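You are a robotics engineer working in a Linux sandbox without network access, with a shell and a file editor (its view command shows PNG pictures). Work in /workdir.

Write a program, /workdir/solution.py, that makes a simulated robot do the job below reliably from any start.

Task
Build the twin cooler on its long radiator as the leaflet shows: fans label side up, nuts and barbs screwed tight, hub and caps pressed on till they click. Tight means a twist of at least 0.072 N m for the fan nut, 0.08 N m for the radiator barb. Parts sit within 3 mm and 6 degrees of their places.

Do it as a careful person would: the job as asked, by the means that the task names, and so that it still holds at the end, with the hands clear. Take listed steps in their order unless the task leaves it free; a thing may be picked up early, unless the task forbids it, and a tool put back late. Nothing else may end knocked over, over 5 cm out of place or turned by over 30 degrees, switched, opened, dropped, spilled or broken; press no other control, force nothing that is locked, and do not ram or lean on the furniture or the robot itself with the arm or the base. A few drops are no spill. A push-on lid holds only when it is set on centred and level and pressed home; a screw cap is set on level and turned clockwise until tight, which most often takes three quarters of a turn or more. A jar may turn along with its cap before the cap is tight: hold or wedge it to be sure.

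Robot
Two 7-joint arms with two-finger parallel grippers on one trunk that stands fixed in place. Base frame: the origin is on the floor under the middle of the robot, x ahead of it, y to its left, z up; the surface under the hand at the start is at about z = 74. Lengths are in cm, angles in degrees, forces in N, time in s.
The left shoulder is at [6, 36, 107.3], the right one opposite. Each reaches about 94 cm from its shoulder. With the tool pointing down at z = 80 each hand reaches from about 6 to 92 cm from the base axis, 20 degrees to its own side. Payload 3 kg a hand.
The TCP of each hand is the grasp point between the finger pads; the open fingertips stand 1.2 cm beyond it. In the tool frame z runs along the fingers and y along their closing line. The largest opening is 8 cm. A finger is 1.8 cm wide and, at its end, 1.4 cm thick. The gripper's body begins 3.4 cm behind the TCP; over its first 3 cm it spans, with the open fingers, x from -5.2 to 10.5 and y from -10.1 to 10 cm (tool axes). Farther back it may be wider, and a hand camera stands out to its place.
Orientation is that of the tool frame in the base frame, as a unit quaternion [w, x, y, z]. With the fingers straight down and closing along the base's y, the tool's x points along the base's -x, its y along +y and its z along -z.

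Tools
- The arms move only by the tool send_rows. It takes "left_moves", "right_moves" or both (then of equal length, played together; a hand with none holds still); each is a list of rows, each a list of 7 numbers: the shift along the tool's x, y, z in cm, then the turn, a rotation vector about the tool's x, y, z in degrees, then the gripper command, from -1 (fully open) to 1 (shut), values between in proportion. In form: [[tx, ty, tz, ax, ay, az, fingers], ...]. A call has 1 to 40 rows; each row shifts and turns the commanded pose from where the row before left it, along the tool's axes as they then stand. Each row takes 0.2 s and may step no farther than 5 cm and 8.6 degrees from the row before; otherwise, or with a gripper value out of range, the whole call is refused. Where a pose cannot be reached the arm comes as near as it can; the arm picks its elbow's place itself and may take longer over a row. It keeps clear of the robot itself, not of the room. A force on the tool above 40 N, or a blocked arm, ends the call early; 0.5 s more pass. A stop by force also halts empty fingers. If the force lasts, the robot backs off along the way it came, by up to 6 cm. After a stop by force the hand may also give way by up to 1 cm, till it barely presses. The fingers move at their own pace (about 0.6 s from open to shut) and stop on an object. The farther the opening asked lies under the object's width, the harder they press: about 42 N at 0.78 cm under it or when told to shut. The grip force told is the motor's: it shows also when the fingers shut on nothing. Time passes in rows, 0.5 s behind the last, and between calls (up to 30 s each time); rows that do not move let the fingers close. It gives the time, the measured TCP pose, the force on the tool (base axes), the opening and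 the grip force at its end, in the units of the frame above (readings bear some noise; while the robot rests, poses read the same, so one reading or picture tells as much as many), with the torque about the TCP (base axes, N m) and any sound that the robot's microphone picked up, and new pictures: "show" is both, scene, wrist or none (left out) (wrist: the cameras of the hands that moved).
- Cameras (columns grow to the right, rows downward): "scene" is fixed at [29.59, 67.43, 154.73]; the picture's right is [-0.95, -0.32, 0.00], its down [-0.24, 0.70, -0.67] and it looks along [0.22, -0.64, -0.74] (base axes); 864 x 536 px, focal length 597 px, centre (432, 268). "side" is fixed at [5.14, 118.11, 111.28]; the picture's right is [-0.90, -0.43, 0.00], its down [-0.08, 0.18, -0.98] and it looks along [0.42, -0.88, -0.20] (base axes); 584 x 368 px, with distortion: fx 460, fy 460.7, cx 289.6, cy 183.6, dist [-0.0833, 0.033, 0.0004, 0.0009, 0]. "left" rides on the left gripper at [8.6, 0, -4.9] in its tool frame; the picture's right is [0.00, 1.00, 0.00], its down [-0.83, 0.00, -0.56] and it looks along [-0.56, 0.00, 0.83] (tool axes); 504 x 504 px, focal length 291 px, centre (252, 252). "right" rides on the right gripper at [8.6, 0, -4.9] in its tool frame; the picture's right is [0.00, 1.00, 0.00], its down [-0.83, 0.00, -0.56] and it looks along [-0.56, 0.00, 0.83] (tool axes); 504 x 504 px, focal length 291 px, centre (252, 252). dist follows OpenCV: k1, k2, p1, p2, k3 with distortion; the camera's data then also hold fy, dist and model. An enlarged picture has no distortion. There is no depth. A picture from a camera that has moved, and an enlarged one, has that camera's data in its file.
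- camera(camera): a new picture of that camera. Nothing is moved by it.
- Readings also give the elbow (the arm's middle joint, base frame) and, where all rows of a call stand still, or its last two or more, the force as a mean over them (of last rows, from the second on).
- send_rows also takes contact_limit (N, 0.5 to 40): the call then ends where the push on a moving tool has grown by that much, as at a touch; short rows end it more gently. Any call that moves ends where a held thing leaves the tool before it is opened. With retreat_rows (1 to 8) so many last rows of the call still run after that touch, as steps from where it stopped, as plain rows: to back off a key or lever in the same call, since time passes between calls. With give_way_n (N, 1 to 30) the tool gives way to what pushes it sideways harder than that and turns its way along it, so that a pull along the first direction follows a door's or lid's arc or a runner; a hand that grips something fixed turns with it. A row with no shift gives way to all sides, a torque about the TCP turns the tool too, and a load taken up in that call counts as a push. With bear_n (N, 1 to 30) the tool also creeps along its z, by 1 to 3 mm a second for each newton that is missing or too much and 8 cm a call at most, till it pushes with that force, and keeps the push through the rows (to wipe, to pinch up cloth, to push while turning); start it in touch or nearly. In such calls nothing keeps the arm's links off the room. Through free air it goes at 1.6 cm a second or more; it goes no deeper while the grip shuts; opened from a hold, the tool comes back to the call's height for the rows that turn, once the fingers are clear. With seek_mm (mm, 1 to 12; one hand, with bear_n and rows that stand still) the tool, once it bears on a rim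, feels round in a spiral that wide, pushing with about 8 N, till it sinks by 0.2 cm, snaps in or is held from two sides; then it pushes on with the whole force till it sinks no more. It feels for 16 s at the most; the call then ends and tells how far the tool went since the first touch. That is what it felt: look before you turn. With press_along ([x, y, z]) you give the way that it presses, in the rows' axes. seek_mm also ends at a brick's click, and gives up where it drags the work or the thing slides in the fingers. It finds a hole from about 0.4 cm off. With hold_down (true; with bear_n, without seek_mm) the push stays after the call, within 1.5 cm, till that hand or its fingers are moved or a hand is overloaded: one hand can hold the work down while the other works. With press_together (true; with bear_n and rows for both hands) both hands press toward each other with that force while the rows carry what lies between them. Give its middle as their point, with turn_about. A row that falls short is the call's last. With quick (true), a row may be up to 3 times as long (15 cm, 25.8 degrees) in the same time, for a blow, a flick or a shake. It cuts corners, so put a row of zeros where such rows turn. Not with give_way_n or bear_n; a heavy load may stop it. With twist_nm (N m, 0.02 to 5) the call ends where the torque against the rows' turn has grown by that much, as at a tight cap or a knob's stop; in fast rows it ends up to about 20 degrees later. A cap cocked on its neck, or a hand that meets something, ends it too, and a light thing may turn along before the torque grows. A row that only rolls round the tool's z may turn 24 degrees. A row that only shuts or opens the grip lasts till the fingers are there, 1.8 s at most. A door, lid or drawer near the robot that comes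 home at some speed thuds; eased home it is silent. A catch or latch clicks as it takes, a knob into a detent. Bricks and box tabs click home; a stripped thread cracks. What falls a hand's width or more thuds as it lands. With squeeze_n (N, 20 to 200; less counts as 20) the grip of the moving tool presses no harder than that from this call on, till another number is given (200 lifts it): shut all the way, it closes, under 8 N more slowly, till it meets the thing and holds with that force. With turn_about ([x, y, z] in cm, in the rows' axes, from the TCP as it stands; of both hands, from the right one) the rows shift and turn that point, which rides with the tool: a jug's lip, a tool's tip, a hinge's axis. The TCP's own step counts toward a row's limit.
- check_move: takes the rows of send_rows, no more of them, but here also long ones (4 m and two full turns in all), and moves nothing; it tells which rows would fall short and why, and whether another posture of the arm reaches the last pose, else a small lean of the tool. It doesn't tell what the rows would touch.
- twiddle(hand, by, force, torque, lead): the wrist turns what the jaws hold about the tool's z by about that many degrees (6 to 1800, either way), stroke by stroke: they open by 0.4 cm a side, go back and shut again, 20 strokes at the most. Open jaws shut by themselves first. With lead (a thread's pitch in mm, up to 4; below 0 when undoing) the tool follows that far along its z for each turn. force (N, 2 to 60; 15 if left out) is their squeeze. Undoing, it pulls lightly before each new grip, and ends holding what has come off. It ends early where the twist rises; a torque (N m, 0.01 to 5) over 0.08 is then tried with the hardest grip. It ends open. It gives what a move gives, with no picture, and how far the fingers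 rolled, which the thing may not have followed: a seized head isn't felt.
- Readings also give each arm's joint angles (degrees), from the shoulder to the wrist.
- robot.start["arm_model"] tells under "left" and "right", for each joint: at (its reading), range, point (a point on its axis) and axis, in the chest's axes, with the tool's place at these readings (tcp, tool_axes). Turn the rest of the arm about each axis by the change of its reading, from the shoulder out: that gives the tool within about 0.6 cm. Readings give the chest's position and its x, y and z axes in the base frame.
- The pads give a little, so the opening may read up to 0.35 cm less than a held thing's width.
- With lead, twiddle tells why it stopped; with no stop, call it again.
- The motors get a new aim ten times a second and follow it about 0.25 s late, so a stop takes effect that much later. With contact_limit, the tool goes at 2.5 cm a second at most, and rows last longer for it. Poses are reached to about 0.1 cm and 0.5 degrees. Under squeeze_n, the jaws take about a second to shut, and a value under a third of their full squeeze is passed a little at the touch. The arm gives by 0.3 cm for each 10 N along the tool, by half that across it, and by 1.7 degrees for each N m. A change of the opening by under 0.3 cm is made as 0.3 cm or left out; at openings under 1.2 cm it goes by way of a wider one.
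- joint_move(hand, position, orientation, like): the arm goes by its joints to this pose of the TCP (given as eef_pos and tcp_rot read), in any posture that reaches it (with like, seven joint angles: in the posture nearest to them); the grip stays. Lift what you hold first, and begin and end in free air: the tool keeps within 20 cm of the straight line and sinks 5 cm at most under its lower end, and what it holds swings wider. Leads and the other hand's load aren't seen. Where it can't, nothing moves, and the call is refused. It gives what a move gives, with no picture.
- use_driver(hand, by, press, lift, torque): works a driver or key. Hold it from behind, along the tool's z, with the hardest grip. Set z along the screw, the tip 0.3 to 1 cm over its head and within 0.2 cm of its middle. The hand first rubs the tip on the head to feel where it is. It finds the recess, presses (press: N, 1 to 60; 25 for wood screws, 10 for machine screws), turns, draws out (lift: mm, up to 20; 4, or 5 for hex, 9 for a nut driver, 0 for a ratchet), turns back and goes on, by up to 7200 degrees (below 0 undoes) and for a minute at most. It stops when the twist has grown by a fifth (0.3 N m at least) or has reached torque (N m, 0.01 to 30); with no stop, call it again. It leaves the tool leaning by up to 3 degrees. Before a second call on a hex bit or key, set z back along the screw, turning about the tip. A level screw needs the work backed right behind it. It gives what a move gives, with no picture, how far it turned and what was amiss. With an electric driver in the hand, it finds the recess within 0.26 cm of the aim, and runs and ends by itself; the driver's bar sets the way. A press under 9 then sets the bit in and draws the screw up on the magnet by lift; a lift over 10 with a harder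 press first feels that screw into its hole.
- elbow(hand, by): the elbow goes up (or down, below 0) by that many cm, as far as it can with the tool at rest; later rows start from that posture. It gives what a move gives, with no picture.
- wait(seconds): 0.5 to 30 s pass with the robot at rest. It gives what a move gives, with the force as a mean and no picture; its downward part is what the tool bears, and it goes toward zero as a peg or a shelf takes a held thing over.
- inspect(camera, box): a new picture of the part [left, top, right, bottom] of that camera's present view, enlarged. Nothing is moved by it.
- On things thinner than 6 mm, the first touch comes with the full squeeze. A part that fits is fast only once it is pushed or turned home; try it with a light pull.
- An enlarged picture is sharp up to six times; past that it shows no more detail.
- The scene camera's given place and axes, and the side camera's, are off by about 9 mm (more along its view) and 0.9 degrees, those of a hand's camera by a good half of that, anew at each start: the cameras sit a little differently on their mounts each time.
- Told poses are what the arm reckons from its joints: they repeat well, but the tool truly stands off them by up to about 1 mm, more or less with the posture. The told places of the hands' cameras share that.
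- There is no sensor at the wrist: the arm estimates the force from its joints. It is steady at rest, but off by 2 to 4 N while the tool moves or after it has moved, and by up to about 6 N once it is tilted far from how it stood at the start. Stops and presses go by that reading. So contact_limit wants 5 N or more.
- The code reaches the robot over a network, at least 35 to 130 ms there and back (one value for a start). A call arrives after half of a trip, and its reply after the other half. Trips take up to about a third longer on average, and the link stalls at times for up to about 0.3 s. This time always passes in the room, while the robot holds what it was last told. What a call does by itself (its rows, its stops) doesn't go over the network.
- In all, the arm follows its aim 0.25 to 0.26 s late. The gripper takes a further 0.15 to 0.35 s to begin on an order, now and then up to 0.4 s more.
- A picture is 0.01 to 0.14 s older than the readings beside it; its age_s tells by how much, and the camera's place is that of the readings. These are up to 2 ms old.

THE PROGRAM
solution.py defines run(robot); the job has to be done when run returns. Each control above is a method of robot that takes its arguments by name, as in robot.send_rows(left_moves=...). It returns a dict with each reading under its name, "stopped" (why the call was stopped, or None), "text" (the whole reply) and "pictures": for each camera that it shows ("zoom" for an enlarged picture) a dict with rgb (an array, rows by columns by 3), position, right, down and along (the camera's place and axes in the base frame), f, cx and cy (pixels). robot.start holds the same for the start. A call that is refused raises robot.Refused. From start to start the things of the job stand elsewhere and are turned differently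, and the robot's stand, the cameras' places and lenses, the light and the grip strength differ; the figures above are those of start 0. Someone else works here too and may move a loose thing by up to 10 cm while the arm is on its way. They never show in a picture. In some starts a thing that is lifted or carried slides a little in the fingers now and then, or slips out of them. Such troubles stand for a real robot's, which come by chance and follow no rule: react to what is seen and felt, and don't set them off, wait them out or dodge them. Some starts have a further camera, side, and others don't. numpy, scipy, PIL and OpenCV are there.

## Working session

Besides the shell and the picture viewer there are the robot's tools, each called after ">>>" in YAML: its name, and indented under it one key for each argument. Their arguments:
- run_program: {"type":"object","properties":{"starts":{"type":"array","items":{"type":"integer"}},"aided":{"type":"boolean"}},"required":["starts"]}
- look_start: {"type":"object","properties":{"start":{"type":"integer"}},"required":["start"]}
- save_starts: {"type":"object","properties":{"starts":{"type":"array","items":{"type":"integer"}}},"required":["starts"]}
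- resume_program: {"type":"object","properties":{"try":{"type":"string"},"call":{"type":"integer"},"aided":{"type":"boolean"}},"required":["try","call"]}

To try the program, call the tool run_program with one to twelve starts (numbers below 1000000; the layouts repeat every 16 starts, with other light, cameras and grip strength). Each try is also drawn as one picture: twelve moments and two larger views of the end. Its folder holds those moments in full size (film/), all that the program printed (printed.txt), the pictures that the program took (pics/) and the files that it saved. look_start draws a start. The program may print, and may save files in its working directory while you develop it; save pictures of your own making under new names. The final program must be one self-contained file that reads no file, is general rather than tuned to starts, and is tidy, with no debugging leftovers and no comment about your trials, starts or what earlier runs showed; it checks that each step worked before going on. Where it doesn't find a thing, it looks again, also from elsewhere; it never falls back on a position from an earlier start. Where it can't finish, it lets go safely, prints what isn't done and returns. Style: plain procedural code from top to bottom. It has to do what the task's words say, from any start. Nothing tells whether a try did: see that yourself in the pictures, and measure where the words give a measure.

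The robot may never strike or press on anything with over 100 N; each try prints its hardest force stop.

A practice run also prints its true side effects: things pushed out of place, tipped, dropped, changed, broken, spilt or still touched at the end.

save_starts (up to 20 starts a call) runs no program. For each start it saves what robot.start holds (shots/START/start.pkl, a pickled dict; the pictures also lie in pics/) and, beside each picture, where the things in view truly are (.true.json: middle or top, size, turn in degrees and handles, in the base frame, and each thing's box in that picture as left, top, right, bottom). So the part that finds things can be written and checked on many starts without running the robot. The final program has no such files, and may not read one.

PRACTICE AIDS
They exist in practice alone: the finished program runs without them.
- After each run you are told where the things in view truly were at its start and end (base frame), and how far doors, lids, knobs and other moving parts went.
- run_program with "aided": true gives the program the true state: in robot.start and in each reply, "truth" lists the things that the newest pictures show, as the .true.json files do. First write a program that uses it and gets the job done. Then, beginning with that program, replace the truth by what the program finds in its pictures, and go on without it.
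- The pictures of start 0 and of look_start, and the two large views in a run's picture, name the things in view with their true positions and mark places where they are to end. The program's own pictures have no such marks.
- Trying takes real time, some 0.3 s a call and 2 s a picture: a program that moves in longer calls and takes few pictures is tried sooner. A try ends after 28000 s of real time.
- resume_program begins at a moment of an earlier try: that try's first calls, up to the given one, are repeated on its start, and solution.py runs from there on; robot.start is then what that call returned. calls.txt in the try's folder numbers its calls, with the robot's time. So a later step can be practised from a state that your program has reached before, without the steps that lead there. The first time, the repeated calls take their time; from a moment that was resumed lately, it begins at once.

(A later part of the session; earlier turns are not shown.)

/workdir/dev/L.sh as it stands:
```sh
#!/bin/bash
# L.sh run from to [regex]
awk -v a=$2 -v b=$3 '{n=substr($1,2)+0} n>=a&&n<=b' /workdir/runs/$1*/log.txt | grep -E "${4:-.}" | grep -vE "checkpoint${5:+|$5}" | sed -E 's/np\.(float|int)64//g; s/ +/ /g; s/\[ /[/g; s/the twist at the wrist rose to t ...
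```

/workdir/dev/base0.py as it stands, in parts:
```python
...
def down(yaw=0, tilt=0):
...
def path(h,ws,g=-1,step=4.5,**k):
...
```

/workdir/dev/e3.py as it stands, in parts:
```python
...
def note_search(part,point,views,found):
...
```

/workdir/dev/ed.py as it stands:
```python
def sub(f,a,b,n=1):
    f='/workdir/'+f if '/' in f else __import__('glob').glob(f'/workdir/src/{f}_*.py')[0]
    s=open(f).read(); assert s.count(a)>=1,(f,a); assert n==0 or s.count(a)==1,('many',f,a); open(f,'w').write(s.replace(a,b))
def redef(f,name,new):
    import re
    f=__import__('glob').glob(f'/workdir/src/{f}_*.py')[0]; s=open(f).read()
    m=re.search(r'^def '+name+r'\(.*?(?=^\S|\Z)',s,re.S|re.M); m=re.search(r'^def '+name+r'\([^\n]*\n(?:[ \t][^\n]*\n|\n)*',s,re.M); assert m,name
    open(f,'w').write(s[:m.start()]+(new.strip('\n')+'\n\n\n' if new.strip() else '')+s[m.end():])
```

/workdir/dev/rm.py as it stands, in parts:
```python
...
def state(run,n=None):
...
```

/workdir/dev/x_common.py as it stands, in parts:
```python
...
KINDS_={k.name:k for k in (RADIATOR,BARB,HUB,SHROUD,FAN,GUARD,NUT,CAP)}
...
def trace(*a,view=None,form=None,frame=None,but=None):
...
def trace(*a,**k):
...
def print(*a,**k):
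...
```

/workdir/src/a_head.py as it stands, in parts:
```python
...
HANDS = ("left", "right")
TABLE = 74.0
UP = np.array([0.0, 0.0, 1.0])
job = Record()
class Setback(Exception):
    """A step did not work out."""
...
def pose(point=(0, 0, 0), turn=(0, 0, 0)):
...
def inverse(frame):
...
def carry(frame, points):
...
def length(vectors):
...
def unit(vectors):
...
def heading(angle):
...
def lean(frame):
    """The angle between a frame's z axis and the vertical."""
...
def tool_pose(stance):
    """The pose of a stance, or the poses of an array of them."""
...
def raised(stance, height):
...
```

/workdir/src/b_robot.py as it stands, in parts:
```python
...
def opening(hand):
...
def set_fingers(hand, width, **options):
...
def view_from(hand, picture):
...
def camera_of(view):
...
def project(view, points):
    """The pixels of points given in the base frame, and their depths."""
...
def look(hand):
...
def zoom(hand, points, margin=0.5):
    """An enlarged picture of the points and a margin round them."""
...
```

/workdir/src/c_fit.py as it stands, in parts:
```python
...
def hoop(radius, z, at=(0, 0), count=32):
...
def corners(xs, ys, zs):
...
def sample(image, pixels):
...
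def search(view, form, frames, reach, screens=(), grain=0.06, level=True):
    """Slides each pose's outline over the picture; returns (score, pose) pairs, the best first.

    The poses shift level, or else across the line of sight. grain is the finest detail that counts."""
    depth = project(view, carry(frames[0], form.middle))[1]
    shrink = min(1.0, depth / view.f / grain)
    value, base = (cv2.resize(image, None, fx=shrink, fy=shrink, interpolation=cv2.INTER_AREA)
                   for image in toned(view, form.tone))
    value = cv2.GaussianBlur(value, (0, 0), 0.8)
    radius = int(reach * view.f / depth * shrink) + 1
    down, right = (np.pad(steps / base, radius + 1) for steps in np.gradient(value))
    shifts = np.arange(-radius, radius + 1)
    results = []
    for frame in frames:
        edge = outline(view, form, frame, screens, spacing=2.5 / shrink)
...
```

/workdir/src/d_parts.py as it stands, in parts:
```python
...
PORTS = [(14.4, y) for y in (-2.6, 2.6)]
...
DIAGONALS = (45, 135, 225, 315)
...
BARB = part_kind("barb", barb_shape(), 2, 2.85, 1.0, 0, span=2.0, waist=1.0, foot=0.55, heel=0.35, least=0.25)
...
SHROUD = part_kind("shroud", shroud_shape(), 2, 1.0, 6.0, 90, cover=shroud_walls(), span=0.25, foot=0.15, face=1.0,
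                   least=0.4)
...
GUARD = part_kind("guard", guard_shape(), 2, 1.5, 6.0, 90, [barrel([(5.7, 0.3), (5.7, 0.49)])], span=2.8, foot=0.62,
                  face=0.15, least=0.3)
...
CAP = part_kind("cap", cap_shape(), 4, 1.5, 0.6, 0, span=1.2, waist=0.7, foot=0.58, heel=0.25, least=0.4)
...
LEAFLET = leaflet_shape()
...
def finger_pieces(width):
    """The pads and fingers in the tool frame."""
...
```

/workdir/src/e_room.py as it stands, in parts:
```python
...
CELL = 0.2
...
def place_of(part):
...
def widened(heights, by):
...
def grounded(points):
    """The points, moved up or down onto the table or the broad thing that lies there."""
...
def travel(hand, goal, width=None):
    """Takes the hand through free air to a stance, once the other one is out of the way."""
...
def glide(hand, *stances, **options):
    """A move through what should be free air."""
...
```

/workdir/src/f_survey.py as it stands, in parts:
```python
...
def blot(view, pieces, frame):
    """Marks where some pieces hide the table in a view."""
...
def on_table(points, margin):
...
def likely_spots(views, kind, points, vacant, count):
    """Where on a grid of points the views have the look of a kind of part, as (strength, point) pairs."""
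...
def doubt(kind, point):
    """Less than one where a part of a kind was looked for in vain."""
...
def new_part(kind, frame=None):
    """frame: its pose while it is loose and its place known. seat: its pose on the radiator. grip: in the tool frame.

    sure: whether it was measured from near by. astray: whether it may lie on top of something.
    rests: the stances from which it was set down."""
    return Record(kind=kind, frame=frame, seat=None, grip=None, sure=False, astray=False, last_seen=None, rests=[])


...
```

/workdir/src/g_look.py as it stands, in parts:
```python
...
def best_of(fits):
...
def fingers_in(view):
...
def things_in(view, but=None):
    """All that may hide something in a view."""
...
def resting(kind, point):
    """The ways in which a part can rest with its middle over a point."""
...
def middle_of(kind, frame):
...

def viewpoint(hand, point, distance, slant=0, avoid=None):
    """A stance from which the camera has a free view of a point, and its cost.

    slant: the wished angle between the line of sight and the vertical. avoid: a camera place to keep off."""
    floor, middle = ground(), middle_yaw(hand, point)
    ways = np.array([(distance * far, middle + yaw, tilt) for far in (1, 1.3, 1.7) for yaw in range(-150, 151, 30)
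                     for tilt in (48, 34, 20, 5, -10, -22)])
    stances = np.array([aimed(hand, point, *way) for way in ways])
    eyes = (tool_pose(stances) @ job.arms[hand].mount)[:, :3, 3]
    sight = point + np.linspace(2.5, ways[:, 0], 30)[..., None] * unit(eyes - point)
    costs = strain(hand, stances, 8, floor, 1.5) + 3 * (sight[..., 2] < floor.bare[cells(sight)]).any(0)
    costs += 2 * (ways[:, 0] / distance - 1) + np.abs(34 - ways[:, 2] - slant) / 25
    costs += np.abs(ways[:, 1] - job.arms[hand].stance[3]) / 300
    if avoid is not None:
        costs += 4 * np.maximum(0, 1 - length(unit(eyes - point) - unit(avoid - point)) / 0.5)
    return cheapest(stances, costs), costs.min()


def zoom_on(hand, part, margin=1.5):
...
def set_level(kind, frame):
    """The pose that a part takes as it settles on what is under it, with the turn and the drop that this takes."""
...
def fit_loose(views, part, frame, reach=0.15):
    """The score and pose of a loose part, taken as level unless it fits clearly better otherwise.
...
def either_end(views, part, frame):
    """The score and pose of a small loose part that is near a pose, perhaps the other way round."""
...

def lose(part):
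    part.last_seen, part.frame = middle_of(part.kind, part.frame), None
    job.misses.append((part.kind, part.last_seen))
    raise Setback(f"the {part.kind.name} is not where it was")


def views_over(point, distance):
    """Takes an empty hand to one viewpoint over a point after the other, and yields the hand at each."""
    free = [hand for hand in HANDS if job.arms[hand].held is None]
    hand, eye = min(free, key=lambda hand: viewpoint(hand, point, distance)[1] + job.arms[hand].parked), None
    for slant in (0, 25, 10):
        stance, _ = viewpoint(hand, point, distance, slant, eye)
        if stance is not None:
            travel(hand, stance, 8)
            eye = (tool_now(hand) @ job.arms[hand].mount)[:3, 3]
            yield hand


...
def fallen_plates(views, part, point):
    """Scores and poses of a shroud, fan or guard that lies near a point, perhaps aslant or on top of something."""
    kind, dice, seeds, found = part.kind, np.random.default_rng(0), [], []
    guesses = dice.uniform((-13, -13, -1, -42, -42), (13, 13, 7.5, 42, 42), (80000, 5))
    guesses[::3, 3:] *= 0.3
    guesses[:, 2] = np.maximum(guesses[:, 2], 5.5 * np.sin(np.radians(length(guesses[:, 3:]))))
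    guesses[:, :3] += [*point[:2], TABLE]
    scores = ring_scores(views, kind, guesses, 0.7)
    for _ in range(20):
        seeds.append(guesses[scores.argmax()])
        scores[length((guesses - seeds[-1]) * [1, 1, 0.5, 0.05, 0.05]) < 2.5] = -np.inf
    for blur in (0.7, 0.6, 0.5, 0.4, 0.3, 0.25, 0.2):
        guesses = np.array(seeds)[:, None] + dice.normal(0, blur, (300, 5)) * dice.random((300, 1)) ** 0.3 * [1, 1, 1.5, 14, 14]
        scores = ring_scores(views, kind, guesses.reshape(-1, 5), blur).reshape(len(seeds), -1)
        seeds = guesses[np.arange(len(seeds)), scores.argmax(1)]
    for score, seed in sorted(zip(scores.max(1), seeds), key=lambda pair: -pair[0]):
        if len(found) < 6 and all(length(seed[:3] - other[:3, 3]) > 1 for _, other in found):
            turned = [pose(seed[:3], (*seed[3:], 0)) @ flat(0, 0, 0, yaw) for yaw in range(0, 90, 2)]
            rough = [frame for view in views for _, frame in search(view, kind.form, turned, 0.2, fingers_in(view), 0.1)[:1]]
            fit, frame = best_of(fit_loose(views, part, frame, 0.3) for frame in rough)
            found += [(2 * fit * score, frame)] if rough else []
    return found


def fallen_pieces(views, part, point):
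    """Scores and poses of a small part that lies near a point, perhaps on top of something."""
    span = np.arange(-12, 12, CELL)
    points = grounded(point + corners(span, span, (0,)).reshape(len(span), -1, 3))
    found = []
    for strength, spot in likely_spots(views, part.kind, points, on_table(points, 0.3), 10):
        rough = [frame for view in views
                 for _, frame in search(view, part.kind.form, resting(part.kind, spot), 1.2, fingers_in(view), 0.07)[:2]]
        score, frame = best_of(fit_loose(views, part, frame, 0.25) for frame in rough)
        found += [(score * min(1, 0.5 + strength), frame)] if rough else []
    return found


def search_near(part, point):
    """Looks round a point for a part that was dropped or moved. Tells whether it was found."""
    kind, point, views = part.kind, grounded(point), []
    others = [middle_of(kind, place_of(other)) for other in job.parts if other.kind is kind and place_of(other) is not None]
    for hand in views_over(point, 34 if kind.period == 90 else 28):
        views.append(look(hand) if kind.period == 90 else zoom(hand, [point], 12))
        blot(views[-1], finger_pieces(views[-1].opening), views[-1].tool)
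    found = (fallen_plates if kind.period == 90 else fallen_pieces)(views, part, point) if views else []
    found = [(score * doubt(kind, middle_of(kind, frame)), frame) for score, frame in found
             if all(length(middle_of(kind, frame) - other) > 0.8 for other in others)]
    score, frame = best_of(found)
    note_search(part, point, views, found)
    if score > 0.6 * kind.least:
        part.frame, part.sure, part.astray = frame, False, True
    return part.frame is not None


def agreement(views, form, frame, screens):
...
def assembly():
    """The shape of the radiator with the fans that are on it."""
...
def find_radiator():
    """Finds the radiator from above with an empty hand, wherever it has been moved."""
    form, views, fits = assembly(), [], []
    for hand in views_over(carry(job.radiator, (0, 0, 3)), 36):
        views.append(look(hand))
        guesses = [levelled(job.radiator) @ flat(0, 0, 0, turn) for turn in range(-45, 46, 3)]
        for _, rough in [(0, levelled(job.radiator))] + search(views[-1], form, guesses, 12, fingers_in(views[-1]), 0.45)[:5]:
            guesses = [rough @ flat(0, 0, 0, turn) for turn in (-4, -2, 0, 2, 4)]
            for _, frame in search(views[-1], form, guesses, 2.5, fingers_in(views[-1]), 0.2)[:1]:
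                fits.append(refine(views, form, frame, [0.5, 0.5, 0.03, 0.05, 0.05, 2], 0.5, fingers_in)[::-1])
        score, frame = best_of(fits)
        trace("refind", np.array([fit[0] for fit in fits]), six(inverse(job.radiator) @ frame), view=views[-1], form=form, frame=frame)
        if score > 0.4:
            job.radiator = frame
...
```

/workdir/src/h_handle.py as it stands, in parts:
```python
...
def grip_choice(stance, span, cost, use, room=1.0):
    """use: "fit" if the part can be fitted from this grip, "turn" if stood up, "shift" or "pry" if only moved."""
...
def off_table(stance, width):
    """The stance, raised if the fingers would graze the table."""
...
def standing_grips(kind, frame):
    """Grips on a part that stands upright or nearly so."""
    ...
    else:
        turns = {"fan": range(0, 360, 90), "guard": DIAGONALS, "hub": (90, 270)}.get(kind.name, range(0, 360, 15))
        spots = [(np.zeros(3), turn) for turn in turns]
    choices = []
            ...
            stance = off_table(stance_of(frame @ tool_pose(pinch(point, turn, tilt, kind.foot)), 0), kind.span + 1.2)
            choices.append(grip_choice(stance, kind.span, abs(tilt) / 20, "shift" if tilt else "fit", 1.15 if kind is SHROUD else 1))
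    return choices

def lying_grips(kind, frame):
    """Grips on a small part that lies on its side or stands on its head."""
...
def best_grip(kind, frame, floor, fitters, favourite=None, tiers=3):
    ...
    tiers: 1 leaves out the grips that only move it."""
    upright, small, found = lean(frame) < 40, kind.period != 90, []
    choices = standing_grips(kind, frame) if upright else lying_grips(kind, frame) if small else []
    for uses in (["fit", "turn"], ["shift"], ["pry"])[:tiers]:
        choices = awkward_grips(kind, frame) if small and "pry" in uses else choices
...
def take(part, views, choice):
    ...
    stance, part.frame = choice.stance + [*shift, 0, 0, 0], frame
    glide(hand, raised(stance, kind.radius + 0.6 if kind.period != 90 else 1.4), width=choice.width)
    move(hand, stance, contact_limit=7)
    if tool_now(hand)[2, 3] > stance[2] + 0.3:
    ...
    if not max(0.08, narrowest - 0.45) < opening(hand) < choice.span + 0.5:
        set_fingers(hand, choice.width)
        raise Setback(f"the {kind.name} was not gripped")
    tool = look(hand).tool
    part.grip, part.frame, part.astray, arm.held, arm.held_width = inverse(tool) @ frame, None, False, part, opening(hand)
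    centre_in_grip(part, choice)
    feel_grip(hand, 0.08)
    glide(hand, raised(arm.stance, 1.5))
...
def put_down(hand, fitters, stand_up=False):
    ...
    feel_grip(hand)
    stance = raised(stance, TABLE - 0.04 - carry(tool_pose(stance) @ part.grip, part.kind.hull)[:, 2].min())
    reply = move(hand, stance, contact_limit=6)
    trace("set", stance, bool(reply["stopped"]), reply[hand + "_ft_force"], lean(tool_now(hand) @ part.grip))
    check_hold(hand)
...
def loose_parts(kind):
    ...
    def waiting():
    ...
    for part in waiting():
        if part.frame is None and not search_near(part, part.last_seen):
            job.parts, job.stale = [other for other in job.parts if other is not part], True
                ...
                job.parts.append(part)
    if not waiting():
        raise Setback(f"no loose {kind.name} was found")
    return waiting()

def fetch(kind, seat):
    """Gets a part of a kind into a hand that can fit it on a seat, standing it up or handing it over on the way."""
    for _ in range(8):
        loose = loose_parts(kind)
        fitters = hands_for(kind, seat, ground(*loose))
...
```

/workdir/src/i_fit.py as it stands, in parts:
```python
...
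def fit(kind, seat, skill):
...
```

```bash
cd /workdir && python3 - <<'E'
exec(open('/workdir/dev/ed.py').read())
# viewpoints
sub('g','''def viewpoint(hand, point, distance, slant=0, avoid=None):''','''def viewpoint(hand, point, distance, slant=0, earlier=()):''')
sub('g','''avoid: a camera place to keep off."""''','''earlier: views to differ from."""''')
sub('g','''    if avoid is not None:
        costs += 4 * np.maximum(0, 1 - length(unit(eyes - point) - unit(avoid - point)) / 0.5)
''','''    for view in earlier:
        costs += 4 * np.maximum(0, 1 - length(unit(eyes - point) - unit(camera_of(view)[:3, 3] - point)) / 0.5)
''')
redef('g','views_over','''
def views_over(point, distance, margin):
    """Takes an empty hand to three viewpoints over a point in turn, and yields the views so far at each."""
    free, views = [hand for hand in HANDS if job.arms[hand].held is None], []
    hand = min(free, key=lambda hand: viewpoint(hand, point, distance)[1] + job.arms[hand].parked)
    for slant in (0, 25, 15):
        stance, _ = viewpoint(hand, point, distance, slant, views)
        if stance is not None:
            travel(hand, stance, 8)
            views.append(zoom(hand, [point], margin))
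            blot(views[-1], finger_pieces(views[-1].opening), views[-1].tool)
            yield views
''')
sub('g','''    form, views, fits = assembly(), [], []
    for hand in views_over(carry(job.radiator, (0, 0, 3)), 36):
        views.append(look(hand))
''','''    form, fits = assembly(), []
    for views in views_over(carry(job.radiator, (0, 0, 3)), 36, 36):
''')
redef('g','study','''
def by_chance(views, part, frame):
    """The score that a part's shape gets on the clutter round a pose."""
    middle = middle_of(part.kind, frame)
    beside = [pose(middle + 0.35 * heading(60 * way), UP * 15 * (-1) ** way) @ pose(-middle) @ frame for way in range(6)]
    return np.mean([agreement(views, part.kind.form, other, lambda view: things_in(view, part)) for other in beside])


def study(hand, part):
    """Measures a loose part from near by, a small or stray one also from the side. Returns the views."""
    kind, views = part.kind, []
    middle = middle_of(kind, part.frame)
    for distance, slant in [(21, 0), (21, 25)][:1 + part.astray] if kind.period == 90 else [(16, 10), (16, 52)]:
        stance, _ = viewpoint(hand, middle, distance, slant, views)
        if stance is None:
            raise Setback(f"the {kind.name} cannot be looked at")
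        travel(hand, stance, 8)
        views.append(zoom_on(hand, part, 2.0))
    guesses = resting(kind, np.array([*middle[:2], TABLE]) if kind.period == 90 else grounded(middle)) + [part.frame]
    guesses = [frame for view in views for _, frame in search(view, kind.form, guesses, 1.8, things_in(view, part), 0.05)[:4]]
    score, frame = best_of(fit_loose(views, part, frame, 0.25) for frame in guesses + [part.frame])
    if kind.period != 90:
        score, frame = either_end(views, part, frame)
    clutter = by_chance(views, part, frame)
    for view in views:
        trace("study", kind.name, score, clutter, frame[:3, 3], lean(frame), view=view, form=kind.form, frame=frame)
    if score < kind.least or (part.astray and kind.period != 90 and score < 1.7 * clutter):
        lose(part)
    part.frame, part.sure = frame, True
    return views
''')
redef('g','lose','''
def lose(part):
    """Notes that a part is not where it was thought to be."""
    job.misses.append((part.kind, middle_of(part.kind, part.frame)))
    if not part.astray or part.last_seen is None:
        part.last_seen = job.misses[-1][1]
    part.frame = None
    raise Setback(f"the {part.kind.name} is not where it was")
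''')
redef('g','fallen_pieces','''
def fallen_pieces(views, part, point):
    """Scores and poses of a small part that lies near a point, on the table or on top of something."""
    span = np.arange(-13, 13, CELL)
    points = grounded(point + corners(span, span, (0,)).reshape(len(span), -1, 3))
    high = (points[..., 2] > TABLE + 0.45).astype(np.float32)
    for view in views:
        blot(view, LEAFLET.solids, job.fixtures[1][1])
    found = []
    for area in (1 - widened(high, 0.4), widened(high, 0.4)):
        for strength, spot in likely_spots(views, part.kind, points, area * on_table(points, 0.3), 7):
            rough = [frame for view in views
                     for _, frame in search(view, part.kind.form, resting(part.kind, spot), 1.2, fingers_in(view), 0.07)[:2]]
            score, frame = best_of(fit_loose(views, part, frame, 0.25) for frame in rough)
            if rough and length(carry(inverse(job.radiator), middle_of(part.kind, frame))[:2] - PORTS).min() > 0.8:
                found.append(((score - by_chance(views, part, frame)) * min(1.5, 0.8 + 1.5 * strength), frame))
    return found
''')
redef('g','search_near','''
def search_near(part, point):
    """Looks round a point for a part that was dropped or moved. Tells whether it was found."""
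    kind, point = part.kind, grounded(point)
    others = [middle_of(kind, place_of(other)) for other in job.parts if other.kind is kind and place_of(other) is not None]
    *_, views = [], *views_over(point, *((34, 18) if kind.period == 90 else (28, 13)))
    found = (fallen_plates if kind.period == 90 else fallen_pieces)(views, part, point) if views else []
    found = [(score * doubt(kind, middle_of(kind, frame)), frame) for score, frame in found
             if all(length(middle_of(kind, frame) - other) > 0.8 for other in others)]
    score, frame = best_of(found)
    note_search(part, point, views, found)
    if score > 0.6 * kind.least:
        part.frame, part.sure, part.astray = frame, False, True
    return part.frame is not None
''')
sub('g','''    for score, seed in sorted(zip(scores.max(1), seeds), key=lambda pair: -pair[0]):
        if len(found) < 6 and all(length(seed[:3] - other[:3, 3]) > 1 for _, other in found):
''','''    tried = [place_of(other)[:3, 3] for other in job.parts if other.kind is kind and place_of(other) is not None]
    for score, seed in sorted(zip(scores.max(1), seeds), key=lambda pair: -pair[0]):
        if len(found) < 6 and all(length(seed[:3] - other) > 1 for other in tried):
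            tried.append(seed[:3])
''')
# grips
sub('h','''        turns = {"fan": range(0, 360, 90), "guard": DIAGONALS, "hub": (90, 270)}.get(kind.name, range(0, 360, 15))
''','''        turns = {"fan": range(0, 360, 90), "hub": (90, 270)}.get(kind.name, range(0, 360, 15))
''')
sub('h','''            choices.append(grip_choice(stance, kind.span, abs(tilt) / 20, "shift" if tilt else "fit", 1.15 if kind is SHROUD else 1))
''','''            use = "shift" if tilt or (kind is GUARD and turn not in DIAGONALS) else "fit"
            choices.append(grip_choice(stance, kind.span, abs(tilt) / 20, use, 1.15 if kind is SHROUD else 1))
''')
sub('h','''    upright, small, found = lean(frame) < 40, kind.period != 90, []
    choices = standing_grips(kind, frame) if upright else lying_grips(kind, frame) if small else []
''','''    small, found = kind.period != 90, []
    upright = lean(frame) < 40 or not small
    choices = standing_grips(kind, frame) if upright else lying_grips(kind, frame)
''')
sub('h','''    glide(hand, raised(stance, kind.radius + 0.6 if kind.period != 90 else 1.4), width=choice.width)
''','''    glide(hand, stance + [*(1.4 * frame[:3, 2] if kind.period == 90 else (kind.radius + 0.6) * UP), 0, 0, 0], width=choice.width)
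''')
sub('h','''        set_fingers(hand, choice.width)
        raise Setback(f"the {kind.name} was not gripped")
''','''        set_fingers(hand, choice.width)
        job.misses.append((kind, middle_of(kind, frame)))
        if part.astray and doubt(kind, middle_of(kind, frame)) < 0.5:
            lose(part)
        raise Setback(f"the {kind.name} was not gripped")
''')
sub('h','''    if not waiting():
        raise Setback(f"no loose {kind.name} was found")
''','''    if not waiting() or (kind.period == 90 and sum(other.kind is kind for other in job.parts) < kind.count):
        job.stale = True
        raise Setback(f"a {kind.name} was not found")
''')
sub('i','for _ in range(8):\n                if filled','for _ in range(12):\n                if filled')
E
grep -n "avoid\|viewpoint(" src/*.py; sed -n '/^def loose_parts/,/^def fetch/p' src/h_handle.py
```

```text
src/g_look.py:59:def viewpoint(hand, point, distance, slant=0, earlier=()):
src/g_look.py:130:        stance, _ = viewpoint(hand, middle, distance, slant, views)
src/g_look.py:161:    hand = min(free, key=lambda hand: viewpoint(hand, point, distance)[1] + job.arms[hand].parked)
src/g_look.py:163:        stance, _ = viewpoint(hand, point, distance, slant, views)
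src/h_handle.py:295:        hand = choice.hand if choice else min(HANDS, key=lambda hand: viewpoint(hand, part.frame[:3, 3], 16)[1])
def loose_parts(kind):
    """The parts of a kind that wait to be fitted. Those that were lost are looked for, near by at first."""
    def waiting():
        return [part for part in job.parts if part.kind is kind and part.seat is None]

    for part in waiting():
        if part.frame is None and not search_near(part, part.last_seen):
            job.parts, job.stale = [other for other in job.parts if other is not part], True
    if job.stale or not waiting():
        survey()
        for end in (-8, 8):
            part = new_part(kind)
            if sum(other.kind is kind for other in job.parts) < kind.count and search_near(part, carry(job.radiator, (end, 0, 0))):
                job.parts.append(part)
    if not waiting() or (kind.period == 90 and sum(other.kind is kind for other in job.parts) < kind.count):
        job.stale = True
        raise Setback(f"a {kind.name} was not found")
    return waiting()


def fetch(kind, seat):
```

```bash
cd /workdir && python3 - <<'E'
exec(open('/workdir/dev/ed.py').read())
sub('f','''    rests: the stances from which it was set down."""
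    return Record(kind=kind, frame=frame, seat=None, grip=None, sure=False, astray=False, last_seen=None, rests=[])''','''    last_seen: where it went missing, and searches: how often it was looked for there.
    rests: the stances from which it was set down."""
    return Record(kind=kind, frame=frame, seat=None, grip=None, sure=False, astray=False, last_seen=None, searches=0, rests=[])''')
sub('g','''    kind, point = part.kind, grounded(point)
''','''    kind, point = part.kind, grounded(point)
    part.searches += 1
''')
sub('g','if not part.astray or part.last_seen is None:','if not part.searches:')
sub('h','if part.frame is None and not search_near(part, part.last_seen):','if part.frame is None and (part.searches > 2 or not search_near(part, part.last_seen)):')
sub('h','''    part.grip, part.frame, part.astray, arm.held, arm.held_width = inverse(tool) @ frame, None, False, part, opening(hand)
''','''    part.grip, part.frame, part.astray, part.searches = inverse(tool) @ frame, None, False, 0
    arm.held, arm.held_width = part, opening(hand)
''')
E
W=200 dev/L.sh 022_start22 1280 1345 | grep -v '\] grip\|radiator 5' | head -20; sed -n '1305,1310p' runs/022_start22/calls.txt; cat runs/022_start22/printed.txt | tail -5; W=150 dev/L.sh 022_start22 1 1500 'set on|pressed|fitted' | cut -c1-70 | paste - - - | cut -c1-200
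```

```text
[1280] posture off [8.66 -0.08 -8.6 0.13 0.75 -0.01 -0.20] [-4.06 2.68 -0. 145.37 42.04 48.41 -137.19]
[1283] set [48.07 -32.51 75.98 100. -31. -0.35] False [-3.6, -2.6, -0.2] 20.53
[1293] ends 0.51 0.52
[1293] study cap 0.52 [47.97 -32.15 75.53 ] 179.99
[1293] study cap 0.52 [47.97 -32.15 75.53 ] 179.99
[1293] plan cap ['left', 'right'] right ('right', 'turn', (2), (7.26))
[1297] hover turn [48.26 -32.10 75.49 8.61 47. 0. ] 0.86 [-0.01 0.01 -0.03 0.01 0.13 14.54]
[1300] shut 1.12 1.2 [0.07 0. -0.01]
[1305] posture off [6.43 0.07 -6.4 -0.07 0.74 0.21 -0.17] [-4.13 3.72 -0. 145.07 42.15 48.08 -137.52]
[1308] NOT ARRIVED right [-0.10 0.02 -0.28 -0.11 0.04 -0.06] [-3.2, -3.5, -0.7] ['time: 2365.6', "right joints allow a turn about the tool's z of: [280.0, -140.0]", 'stops so far: 1, the hardest at 40
[1308] set [48.10 -32.63 75.21 100. -31. 0. ] True [-3.2, -3.5, -0.7] 101.82
[1318] ends 0.84 0.56
[1318] study cap 0.84 [48.09 -33.64 74.57] 89.96
[1318] study cap 0.84 [48.09 -33.64 74.57] 89.96
[1318] plan cap ['left', 'right'] right ('right', 'turn', (1), (3.95))
[1322] hover turn [47.87 -32.04 75.46 97.62 47. 0. ] 0.87 [-0. -0.03 -0.03 -0.20 0.08 22.86]
[1325] shut 1.06 1.2 [0.02 0.05 0.05]
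[1330] posture off [6.37 0.16 -6.4 -0.17 0.35 0.34 -0.28] [-4.17 2.93 -0. 144.97 41.34 48.95 -136.41]
[1333] set [48.10 -32.56 75.98 100. -31. 0.31] False [-3.7, -3.3, -2.0] 11.37
[1343] ends 0.70 0.61
1305 2358.8 s joint_move
1306 2363.9 s send_rows
1307 2364.0 s inspect
1308 2365.6 s send_rows
1309 2366.8 s send_rows
1310 2367.5 s send_rows
[309] SETBACK the fingers did not get down beside the hub
[402] SETBACK the hub did not go on
[1383] SETBACK the cap was not gripped
[140] set on barb 0.41 False [-1.3, -1.2, -0.4]	[246] set on barb 0.39 False [-0.8, -0.6, 0.5]	[369] set on hub 0.68 False [0.3, 1.2, -1.4]
[377] set on hub 0.65 False [0.5, 1.1, 0.4]	[385] set on hub 0.73 False [-1.6, 1.0, -0.2]	[393] set on hub 0.63 False [1.2, -0.3, -1.8]
[402] set on hub 0.71 False [0.7, 0.1, -0.3]	[444] set on hub 0.66 False [-0.8, 0.5, -0.7]	[452] set on hub 0.20 False [0.6, 0.5, -0.6]
[454] pressed True 0.11 [0.0, 0.2, -0.2]	[497] set on shroud -0.08 False [-0.6, -6.4, 7.0]	[503] fitted shroud 0.78 [0.01 0.09 -0.02 0.04 -0.17 0.11]
[543] set on shroud -0.06 False [-1.2, -4.0, -1.1]	[549] fitted shroud 0.62 [0.02 -0.00 0.01 0.06 0.33 0.26]	[590] set on fan -0.10 False [-1.9, -2.9, 1.0]
[596] fitted fan 0.66 [0.01 -0.05 -0.02 -0.34 -0.09 -0.24]	[637] set on fan -0.11 False [-4.3, -3.8, 6.5]	[643] fitted fan 0.73 [-0.00 0.04 -0.04 -0.11 0.01 -0.06]
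[711] set on guard -0.00 False [0.7, 0.4, -0.1]	[717] fitted guard 0.61 [0.02 -0.05 0.03 0.11 0.20 -0.04]	[784] set on guard 0.06 False [-4.5, -2.9, 3.3]
[790] fitted guard 0.59 [0.01 0.26 0.15 -0.37 -0.48 0.38]	[822] set on nut 0.49 False [0.3, 1.6, 0.9]	[886] set on nut 0.37 False [2.9, 0.0, -1.5]
[978] set on nut 0.49 False [-0.6, 1.5, 0.5]	[1069] set on nut 0.33 False [0.9, 0.9, 0.6]	[1171] set on cap 0.47 False [-3.2, -3.3, 0.3]
[1173] pressed True -0.72 [-5.9, -4.7, 18.7]	[1257] set on cap 0.06 True [-1.8, -0.7, -1.3]	[1366] set on cap -0.00 True [-3.8, -0.7, -0.9]
[1465] set on cap -0.01 True [-2.3, 1.2, -0.6]		
```

```bash
cd /workdir && python3 - <<'E'
exec(open('/workdir/dev/ed.py').read())
sub('h','''    stance = raised(stance, TABLE - 0.04 - carry(tool_pose(stance) @ part.grip, part.kind.hull)[:, 2].min())
''','''    stance = raised(stance, TABLE - 0.04 - carry(tool_pose(stance) @ part.grip, part.kind.hull)[:, 2].min())
    stance = off_table(stance, opening(hand) + 1.4)
''')
E
grep -h -A1 " ends " runs/02[23]*/log.txt | grep -v '^--' | paste - - | awk '{k=$7; l=$NF; d=$3-$4; if (d<0) d=-d; print k, (l<40?"up":(l>150?"head":"side")), $3, $4}' | sort | awk '{a[$1" "$2]=a[$1" "$2]" "sprintf("%.2f/%.2f",$3,$4)} END{for(k in a) print k":"a[k]}'; W=120 dev/L.sh 023_start113 434 480 'ends|set |study' | uniq;  W=120 dev/L.sh 023_start115 110 175 'ends|set |study' | uniq; python3 - <<'E'
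import subprocess,glob,cv2,numpy as np
fs=[f for r,ns in (('023_start113',(442,470)),('022_start22',(1293,1343)),('023_start115',(143,)),('023_start119',(151,))) for n in ns for f in sorted(glob.glob(f'/workdir/runs/{r}/v{n:04d}_*'))]
ims=[cv2.resize(cv2.imread(f)[130:374,130:374],(300,300)) for f in fs]
cv2.imwrite('/workdir/pics/a.png',np.vstack([np.hstack(ims[i:i+4]) for i in range(0,12,4)]))
E
```

```text
cap side: 0.54/0.66 0.55/0.55 0.56/0.52 0.60/0.54 0.60/0.47 0.62/0.54 0.64/0.50 0.68/0.64 0.68/0.56 0.71/0.56 0.74/0.53 0.74/0.61 0.75/0.63 0.76/0.66 0.77/0.59 0.78/0.52 0.79/0.62 0.83/0.70 0.84/0.67 0.84/0.57 0.85/0.56 0.85/0.54
barb up: 0.33/0.24 0.39/0.28 0.43/0.28 0.44/0.27 0.47/0.28 0.47/0.30 0.48/0.32 0.48/0.32 0.51/0.35 0.51/0.33
barb side: 0.20/0.16 0.22/0.23 0.28/0.23 0.28/0.28 0.28/0.29 0.28/0.27 0.29/0.29 0.30/0.29 0.30/0.29 0.31/0.31 0.31/0.31 0.32/0.33 0.34/0.32 0.35/0.33 0.42/0.27 0.43/0.27 0.44/0.26 0.46/0.26 0.48/0.30 0.49/0.30 0.49/0.31 0.50/0.25 0.51/0.31 0.52/0.34 0.52/0.34 0.53/0.34 0.54/0.29 0.54/0.32 0.55/0.36 0.55/0.33 0.56/0.28 0.57/0.33 0.58/0.33 0.58/0.32 0.58/0.36 0.58/0.32 0.59/0.31 0.60/0.32 0.61/0.33 0.62/0.35 0.62/0.37 0.62/0.31 0.62/0.34 0.63/0.33 0.63/0.35 0.63/0.35 0.64/0.35 0.65/0.34 0.66/0.34 0.67/0.37 0.68/0.37 0.68/0.37
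nut side: 0.44/0.33
cap up: 0.51/0.47 0.53/0.55 0.53/0.47 0.57/0.47 0.61/0.49 0.64/0.56 0.69/0.69 0.70/0.61 0.76/0.65 0.77/0.68 0.78/0.77 0.84/0.76 0.85/0.78 0.85/0.74
hub side: 0.45/0.30 0.62/0.40 0.62/0.44 0.62/0.40 0.63/0.44 0.66/0.45 0.66/0.41 0.67/0.49 0.67/0.50 0.69/0.46 0.69/0.49 0.72/0.49 0.72/0.49 0.74/0.43 0.75/0.52 0.75/0.50 0.77/0.48 0.78/0.46 0.80/0.48 0.81/0.54 0.81/0.53 0.82/0.56 0.82/0.50
hub up: 0.04/0.04 0.63/0.41 0.74/0.44 0.74/0.43 0.76/0.47 0.78/0.49 0.78/0.45 0.80/0.51 0.82/0.54
nut up: 0.44/0.33 0.49/0.38 0.50/0.39 0.52/0.45 0.56/0.37 0.56/0.40 0.57/0.43 0.66/0.45 0.71/0.45 0.71/0.49 0.71/0.47 0.72/0.49
cap head: 0.00/0.00 0.52/0.53 0.57/0.54 0.61/0.60 0.68/0.62 0.72/0.72
[442] ends 0.57 0.53
[442] study cap 0.57 [66.24 -20.57 78.20] 179.88
[458] set [70.14 33.24 76.16 -80. 47. 0. ] False [2.9, -1.4, 0.0] 96.86
[470] ends 0.61 0.59
[470] study cap 0.61 [70.21 33.10 75.40] 179.97
[116] ends 0.68 0.55
[116] study cap 0.68 [65.81 -27.24 74.70] 90.02
[132] set [71.42 -35.51 75.75 140. 47. 0.04] True [-0.6, -1.4, 0.5] 11.67
[143] ends 0.72 0.72
[143] study cap 0.72 [71.85 -35.88 75.57] 179.95
[159] set [35.33 -10.01 75.28 180. 47. 0. ] True [-2.9, -1.3, 5.6] 104.97
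[171] ends 0.53 0.65
[171] study cap 0.65 [35.78 -9.37 74.57] 89.99
```

View /workdir/pics/a.png

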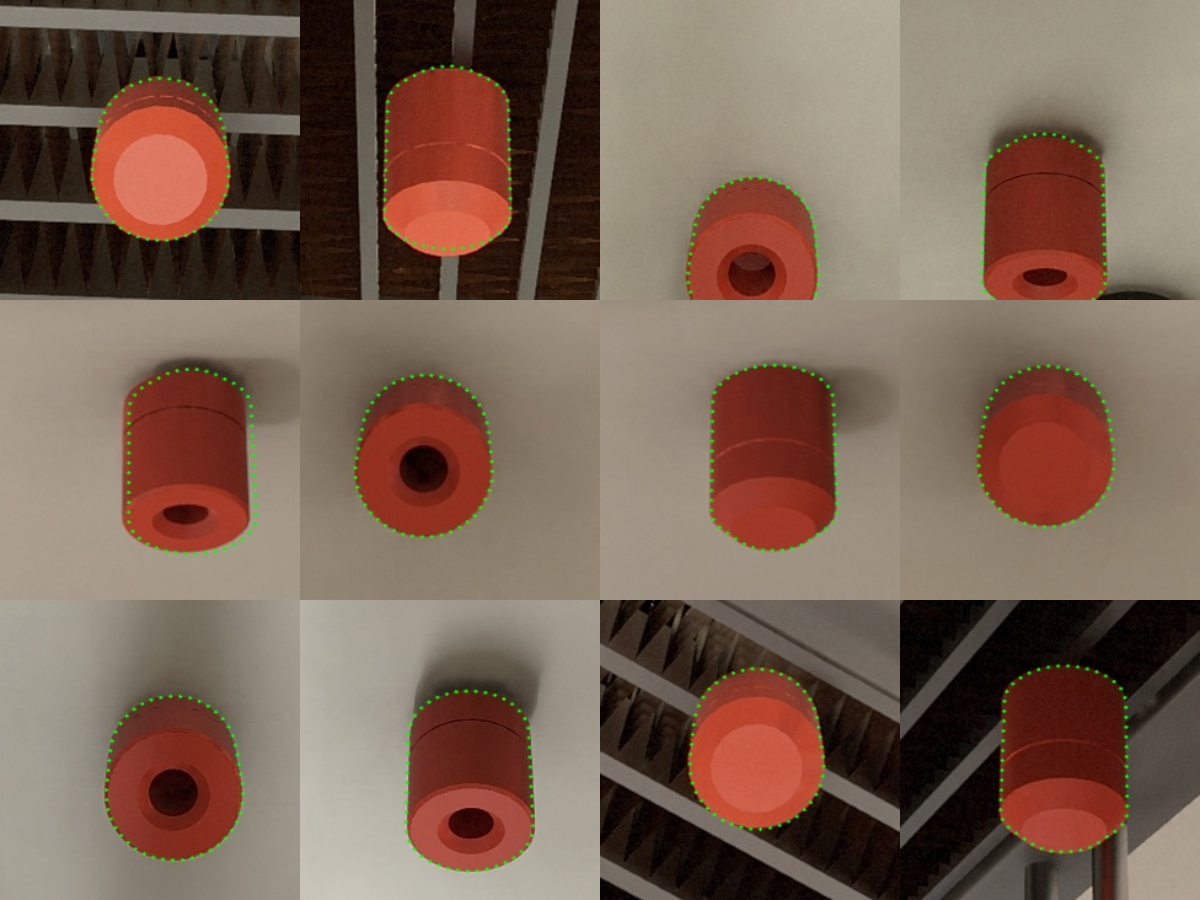

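```bash
cd /workdir && python3 - <<'E'
exec(open('/workdir/dev/ed.py').read())
redef('g','either_end','''
def bore_seen(views, frame):
    """Above 0 where the views show a cap's dark bore at its base and none at its top, below 0 if the other way round."""
    total = 0.0
    for view in views:
        for height, sign in ((0, 1), (CAP.height, -1)):
            if sign * frame[:3, 2] @ unit(frame[:3, 3] - camera_of(view)[:3, 3]) > 0.3:
                inner, outer = (sample(view.rgb[..., 0] + np.float32(1), project(view, carry(frame, hoop(radius, height)))[0])
                                for radius in (0.11, 0.35))
                total += sign * np.clip(0.8 - np.percentile(inner, 25) / np.median(outer), -0.2, 0.2)
    return total


def either_end(views, part, frame):
    """The score and pose of a small loose part that is near a pose, perhaps the other way round."""
    kind = part.kind
    over = frame @ pose((0, 0, kind.height), (0, 180, 0))
    shifts = (-0.8, -0.4, 0, 0.4, 0.8) if kind is BARB else (-0.4, 0, 0.4)
    same = best_of(fit_loose(views, part, guess) for guess in (frame, set_level(kind, frame)[0]))
    other = best_of(fit_loose(views, part, guess) for guess in [set_level(kind, over)[0]] + [over @ pose(UP * shift) for shift in shifts])
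    trace("ends", same[0], other[0], *[bore_seen(views, fit[1]) for fit in (same, other) if kind is CAP])
    return max(same, other, key=lambda fit: fit[0] + (0.5 * bore_seen(views, fit[1]) if kind is CAP else 0))
''')
E
cat >> dev/rm.py <<'E'
import re
def studies(run,name):
    """yields (n, views, logged frame origin, lean) of the studies of a kind"""
    d=glob.glob(f'/workdir/runs/{run}*')[0]; L=open(d+'/log.txt').read().split('\n'); seen=set()
    zs=sorted(int(os.path.basename(f).split('_')[0]) for f in glob.glob(d+'/pics/*_zoom.json'))
    for i,l in enumerate(L):
        m=re.match(r'\[(\d+)\] study '+name+r' (\S+) (?:[\d.]+ )?\[(.*)\] (\S+)',l)
        if not m or m[1] in seen: continue
        seen.add(m[1]); n=int(m[1]); pl=[x for x in L[i:i+4] if ' plan ' in x]
        if not pl: continue
        hand=pl[0].split('] ')[2].split()[0]
        later=sorted(int(f[-8:-4]) for f in glob.glob(d+'/state_*.pkl')); c=[k for k in later if 0<k<=n] or later[1:2]
        if not c: continue
        state(run,c[-1]); job.reading={h+'_width':8 for h in HANDS}; job.parts=[]
        for a in job.arms.values(): a.held=None
        yield n,[view_from(hand,pic(run,z)) for z in [z for z in zs if z<=n][-2:]],np.array(m[3].split(),float),float(m[4])
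E
cat > /tmp/g4.py <<'E'
exec(open('/workdir/dev/rm.py').read())
kind=KINDS_[sys.argv[1]]; out=[]
def trace(*a,**k): out.append(np.round(a[1:],2))
for run in sys.argv[2:]:
    for n,V,o,ln in studies(run,kind.name):
        part=new_part(kind); out.clear()
        G=[f for v in V for _,f in search(v,kind.form,resting(kind,grounded(o)),1.8,fingers_in(v),0.05)[:4]]
        s,f=best_of(fit_loose(V,part,g,0.25) for g in G); s,f=either_end(V,part,f)
        print(run[4:],n,*out,'lean',round(ln),'->',round(lean(f)),'moved',length(f[:3,3]-o).round(1),'chance',round(by_chance(V,part,f),2))
E
(python3 /tmp/g4.py cap 022_start22 023_start113 023_start115 023_start117 023_start119 023_start121 > /tmp/o1.txt 2>&1 & python3 /tmp/g4.py barb 022_start22 022_start17 023_start115 023_start119 > /tmp/o2.txt 2>&1; wait); cat /tmp/o1.txt /tmp/o2.txt
```

```text
Traceback (most recent call last):
  File "/tmp/g4.py", line 7, in <module>
    G=[f for v in V for _,f in search(v,kind.form,resting(kind,grounded(o)),1.8,fingers_in(v),0.05)[:4]]
                               ~~~~~~^^^^^^^^^^^^^^^^^^^^^^^^^^^^^^^^^^^^^^^^^^^^^^^^^^^^^^^^^^^^^^
  File "<string>", line 465, in search
ValueError: Shape of array too small to calculate a numerical gradient, at least (edge_order + 1) elements are required.
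start22 63 [0.49 0.34] lean 90 -> 90 moved 0.1 chance 0.17
start22 88 [0.2  0.18] lean 90 -> 90 moved 3.3 chance 0.17
start22 113 [0.39 0.29] lean 0 -> 90 moved 2.5 chance 0.2
Traceback (most recent call last):
  File "/tmp/g4.py", line 8, in <module>
    s,f=best_of(fit_loose(V,part,g,0.25) for g in G); s,f=either_end(V,part,f)
                                                          ~~~~~~~~~~^^^^^^^^^^
  File "<string>", line 1333, in either_end
ValueError: matmul: Input operand 0 does not have enough dimensions (has 0, gufunc core with signature (n?,k),(k,m?)->(n?,m?) requires 1)
```

```bash
cd /workdir && ls runs/022_start22/pics | sed -n '60,80p' | tr '\n' ' '; sed -n '55,66p' runs/022_start22/calls.txt | tr '\n' ';'; ls runs/022_start22/pics | wc -l; grep -c 'inspect\|camera' runs/022_start22/calls.txt; du -sh runs; df -h /workdir | tail -1
```

```text
045_zoom.png 049_zoom.json 049_zoom.png 050_zoom.json 050_zoom.png 051_zoom.json 051_zoom.png 052_zoom.json 052_zoom.png 054_zoom.json 054_zoom.png 055_zoom.json 055_zoom.png 056_zoom.json 056_zoom.png 057_zoom.json 057_zoom.png 060_right.json 060_right.png 062_right.json 062_right.png 55 37.3 s joint_move;56 37.4 s camera;57 58.3 s joint_move;58 59.8 s send_rows;59 59.9 s inspect;60 60.7 s send_rows;61 62.6 s joint_move;62 64.6 s send_rows;63 64.6 s inspect;64 68.0 s send_rows;65 72.7 s joint_move;66 76.2 s send_rows;1114
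553
3.6G	runs
/dev/vda        252G  5.1G   77G   7% /
```

```bash
cd /workdir && python3 - <<'E'
exec(open('/workdir/dev/ed.py').read())
sub('dev/rm.py',"""    zs=sorted(int(os.path.basename(f).split('_')[0]) for f in glob.glob(d+'/pics/*_zoom.json'))
""","""    zp=sorted(int(os.path.basename(f).split('_')[0]) for f in glob.glob(d+'/pics/*_zoom.json'))
    zs=[int(l.split()[0]) for l in open(d+'/calls.txt') if 'inspect' in l]; zp=dict(zip(zs,zp))
""")
sub('dev/rm.py','pic(run,z))','pic(run,zp[z]))')
sub('c','''    shrink = min(1.0, depth / view.f / grain)
''','''    if depth < 3:
        return []
    shrink = min(1.0, depth / view.f / grain)
''')
E
(python3 /tmp/g4.py cap 022_start22 023_start113 023_start115 023_start117 023_start119 023_start121 > /tmp/o1.txt 2>&1 & python3 /tmp/g4.py barb 022_start22 022_start17 023_start115 023_start119 > /tmp/o2.txt 2>&1; wait); cat /tmp/o1.txt /tmp/o2.txt
```

```text
start22 1116 [ 0.71  0.57  0.2  -0.14] lean 90 -> 90 moved 0.0 chance 0.08
start22 1144 [ 0.51  0.47  0.37 -0.29] lean 0 -> 0 moved 0.0 chance 0.07
start22 1183 [ 0.85  0.54  0.2  -0.2 ] lean 90 -> 90 moved 0.0 chance 0.09
start22 1208 [ 0.84  0.67  0.19 -0.19] lean 90 -> 90 moved 0.0 chance 0.08
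start22 1233 [ 0.85  0.74  0.39 -0.4 ] lean 0 -> 0 moved 0.0 chance 0.07
start22 1268 [ 0.55  0.54  0.2  -0.15] lean 90 -> 90 moved 0.0 chance 0.08
start22 1293 [ 0.52  0.45 -0.2   0.4 ] lean 180 -> 180 moved 0.1 chance 0.1
start22 1318 [0.85 0.57 0.   0.  ] lean 90 -> 90 moved 0.0 chance 0.08
start22 1343 [ 0.69  0.6   0.4  -0.39] lean 0 -> 0 moved 0.0 chance 0.08
start22 1376 [0.73 0.53 0.   0.  ] lean 90 -> 90 moved 0.0 chance 0.08
start22 1394 [0.6  0.56 0.2  0.2 ] lean 90 -> 90 moved 0.0 chance 0.07
start22 1419 [0.75 0.63 0.   0.  ] lean 90 -> 90 moved 0.0 chance 0.09
start22 1444 [ 0.57  0.5   0.4  -0.4 ] lean 0 -> 0 moved 0.0 chance 0.06
start113 353 [0.78 0.52 0.   0.  ] lean 90 -> 90 moved 0.0 chance 0.09
start113 381 [ 0.77  0.59  0.18 -0.14] lean 90 -> 90 moved 0.0 chance 0.09
start113 409 [ 0.51  0.53 -0.36  0.34] lean 0 -> 0 moved 0.0 chance 0.06
start113 442 [ 0.57  0.54 -0.4   0.39] lean 180 -> 1 moved 1.3 chance 0.11
start113 470 [ 0.58  0.58  0.4  -0.09] lean 180 -> 180 moved 0.0 chance 0.06
start115 63 [ 0.62  0.54  0.18 -0.19] lean 90 -> 90 moved 0.0 chance 0.08
start115 89 [ 0.68  0.64 -0.17  0.18] lean 90 -> 90 moved 1.3 chance 0.08
start115 116 [ 0.68  0.56 -0.18  0.18] lean 90 -> 90 moved 1.5 chance 0.08
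start115 143 [ 0.72  0.73  0.4  -0.39] lean 180 -> 180 moved 0.0 chance 0.08
start115 171 [ 0.66  0.61 -0.14  0.16] lean 90 -> 90 moved 1.4 chance 0.07
start115 202 [ 0.83  0.7   0.18 -0.2 ] lean 90 -> 90 moved 0.0 chance 0.11
start115 229 [ 0.69  0.69  0.38 -0.38] lean 0 -> 0 moved 0.0 chance 0.08
start117 287 [0.8  0.62 0.   0.  ] lean 90 -> 90 moved 0.0 chance 0.09
start117 317 [0.85 0.57 0.   0.  ] lean 90 -> 90 moved 0.0 chance 0.11
start117 345 [ 0.84  0.76  0.4  -0.38] lean 0 -> 0 moved 0.0 chance 0.1
start117 378 [ 0.68  0.63 -0.39  0.4 ] lean 180 -> 2 moved 1.3 chance 0.1
start117 406 [ 0.76  0.65  0.2  -0.2 ] lean 90 -> 90 moved 0.0 chance 0.08
start117 435 [ 0.85  0.78  0.39 -0.39] lean 0 -> 0 moved 0.0 chance 0.1
start119 63 [0.6  0.46 0.2  0.11] lean 90 -> 90 moved 0.0 chance 0.09
start119 92 [ 0.64  0.5   0.2  -0.2 ] lean 90 -> 90 moved 0.0 chance 0.09
start119 121 [ 0.77  0.68  0.39 -0.4 ] lean 0 -> 0 moved 0.0 chance 0.08
start119 151 [ 0.52  0.55 -0.31  0.37] lean 1 -> 1 moved 0.0 chance 0.13
start121 306 [ 0.55  0.51  0.2  -0.14] lean 90 -> 90 moved 0.0 chance 0.09
start121 334 [ 0.75  0.65  0.39 -0.4 ] lean 0 -> 0 moved 0.0 chance 0.1
start121 363 [ 0.78  0.77  0.38 -0.39] lean 0 -> 0 moved 0.0 chance 0.1
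start121 377 [ 0.87  0.63  0.4  -0.2 ] lean 0 -> 0 moved 0.1 chance 0.14
start121 386 [ 0.67  0.67 -0.34  0.37] lean 90 -> 90 moved 0.0 chance 0.13
start121 414 [ 0.64  0.56  0.39 -0.39] lean 0 -> 0 moved 0.0 chance 0.07
start22 63 [0.5  0.26] lean 90 -> 90 moved 0.0 chance 0.16
start22 88 [0.48 0.31] lean 90 -> 90 moved 0.0 chance 0.18
start22 113 [0.43 0.28] lean 0 -> 0 moved 0.0 chance 0.12
start22 169 [0.46 0.27] lean 90 -> 90 moved 0.0 chance 0.17
start22 194 [0.42 0.27] lean 90 -> 90 moved 0.0 chance 0.16
start22 219 [0.33 0.24] lean 0 -> 0 moved 0.0 chance 0.12
start17 65 [0.63 0.34] lean 90 -> 90 moved 0.0 chance 0.18
start17 120 [0.63 0.35] lean 90 -> 90 moved 0.0 chance 0.2
start17 147 [0.65 0.34] lean 90 -> 90 moved 0.0 chance 0.19
start17 172 [0.64 0.36] lean 90 -> 90 moved 0.0 chance 0.2
start17 197 [0.47 0.29] lean 0 -> 0 moved 0.0 chance 0.15
start17 257 [0.53 0.34] lean 90 -> 90 moved 0.0 chance 0.19
start17 284 [0.5  0.31] lean 90 -> 90 moved 0.0 chance 0.2
start17 309 [0.39 0.28] lean 0 -> 0 moved 0.0 chance 0.15
start115 263 [0.63 0.33] lean 90 -> 90 moved 0.0 chance 0.19
start115 292 [0.47 0.28] lean 0 -> 0 moved 0.0 chance 0.14
start115 323 [0.24 0.27] lean 90 -> 90 moved 2.0 chance 0.23
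start115 352 [0.3  0.34] lean 90 -> 90 moved 1.0 chance 0.26
start115 368 [0.33 0.36] lean 90 -> 90 moved 2.6 chance 0.28
start115 383 [0.35 0.34] lean 90 -> 90 moved 2.9 chance 0.24
start115 396 [0.28 0.28] lean 90 -> 90 moved 3.4 chance 0.18
start115 410 [0.3  0.28] lean 90 -> 90 moved 0.2 chance 0.24
start119 182 [0.58 0.32] lean 90 -> 90 moved 0.0 chance 0.17
start119 227 [0.29 0.27] lean 90 -> 90 moved 3.0 chance 0.25
start119 241 [0.31 0.3 ] lean 90 -> 90 moved 2.7 chance 0.23
start119 256 [0.3  0.31] lean 90 -> 90 moved 0.8 chance 0.23
start119 269 [0.34 0.33] lean 90 -> 90 moved 0.9 chance 0.22
start119 284 [0.29 0.25] lean 90 -> 90 moved 0.9 chance 0.26
start119 299 [0.34 0.35] lean 90 -> 90 moved 0.5 chance 0.24
```

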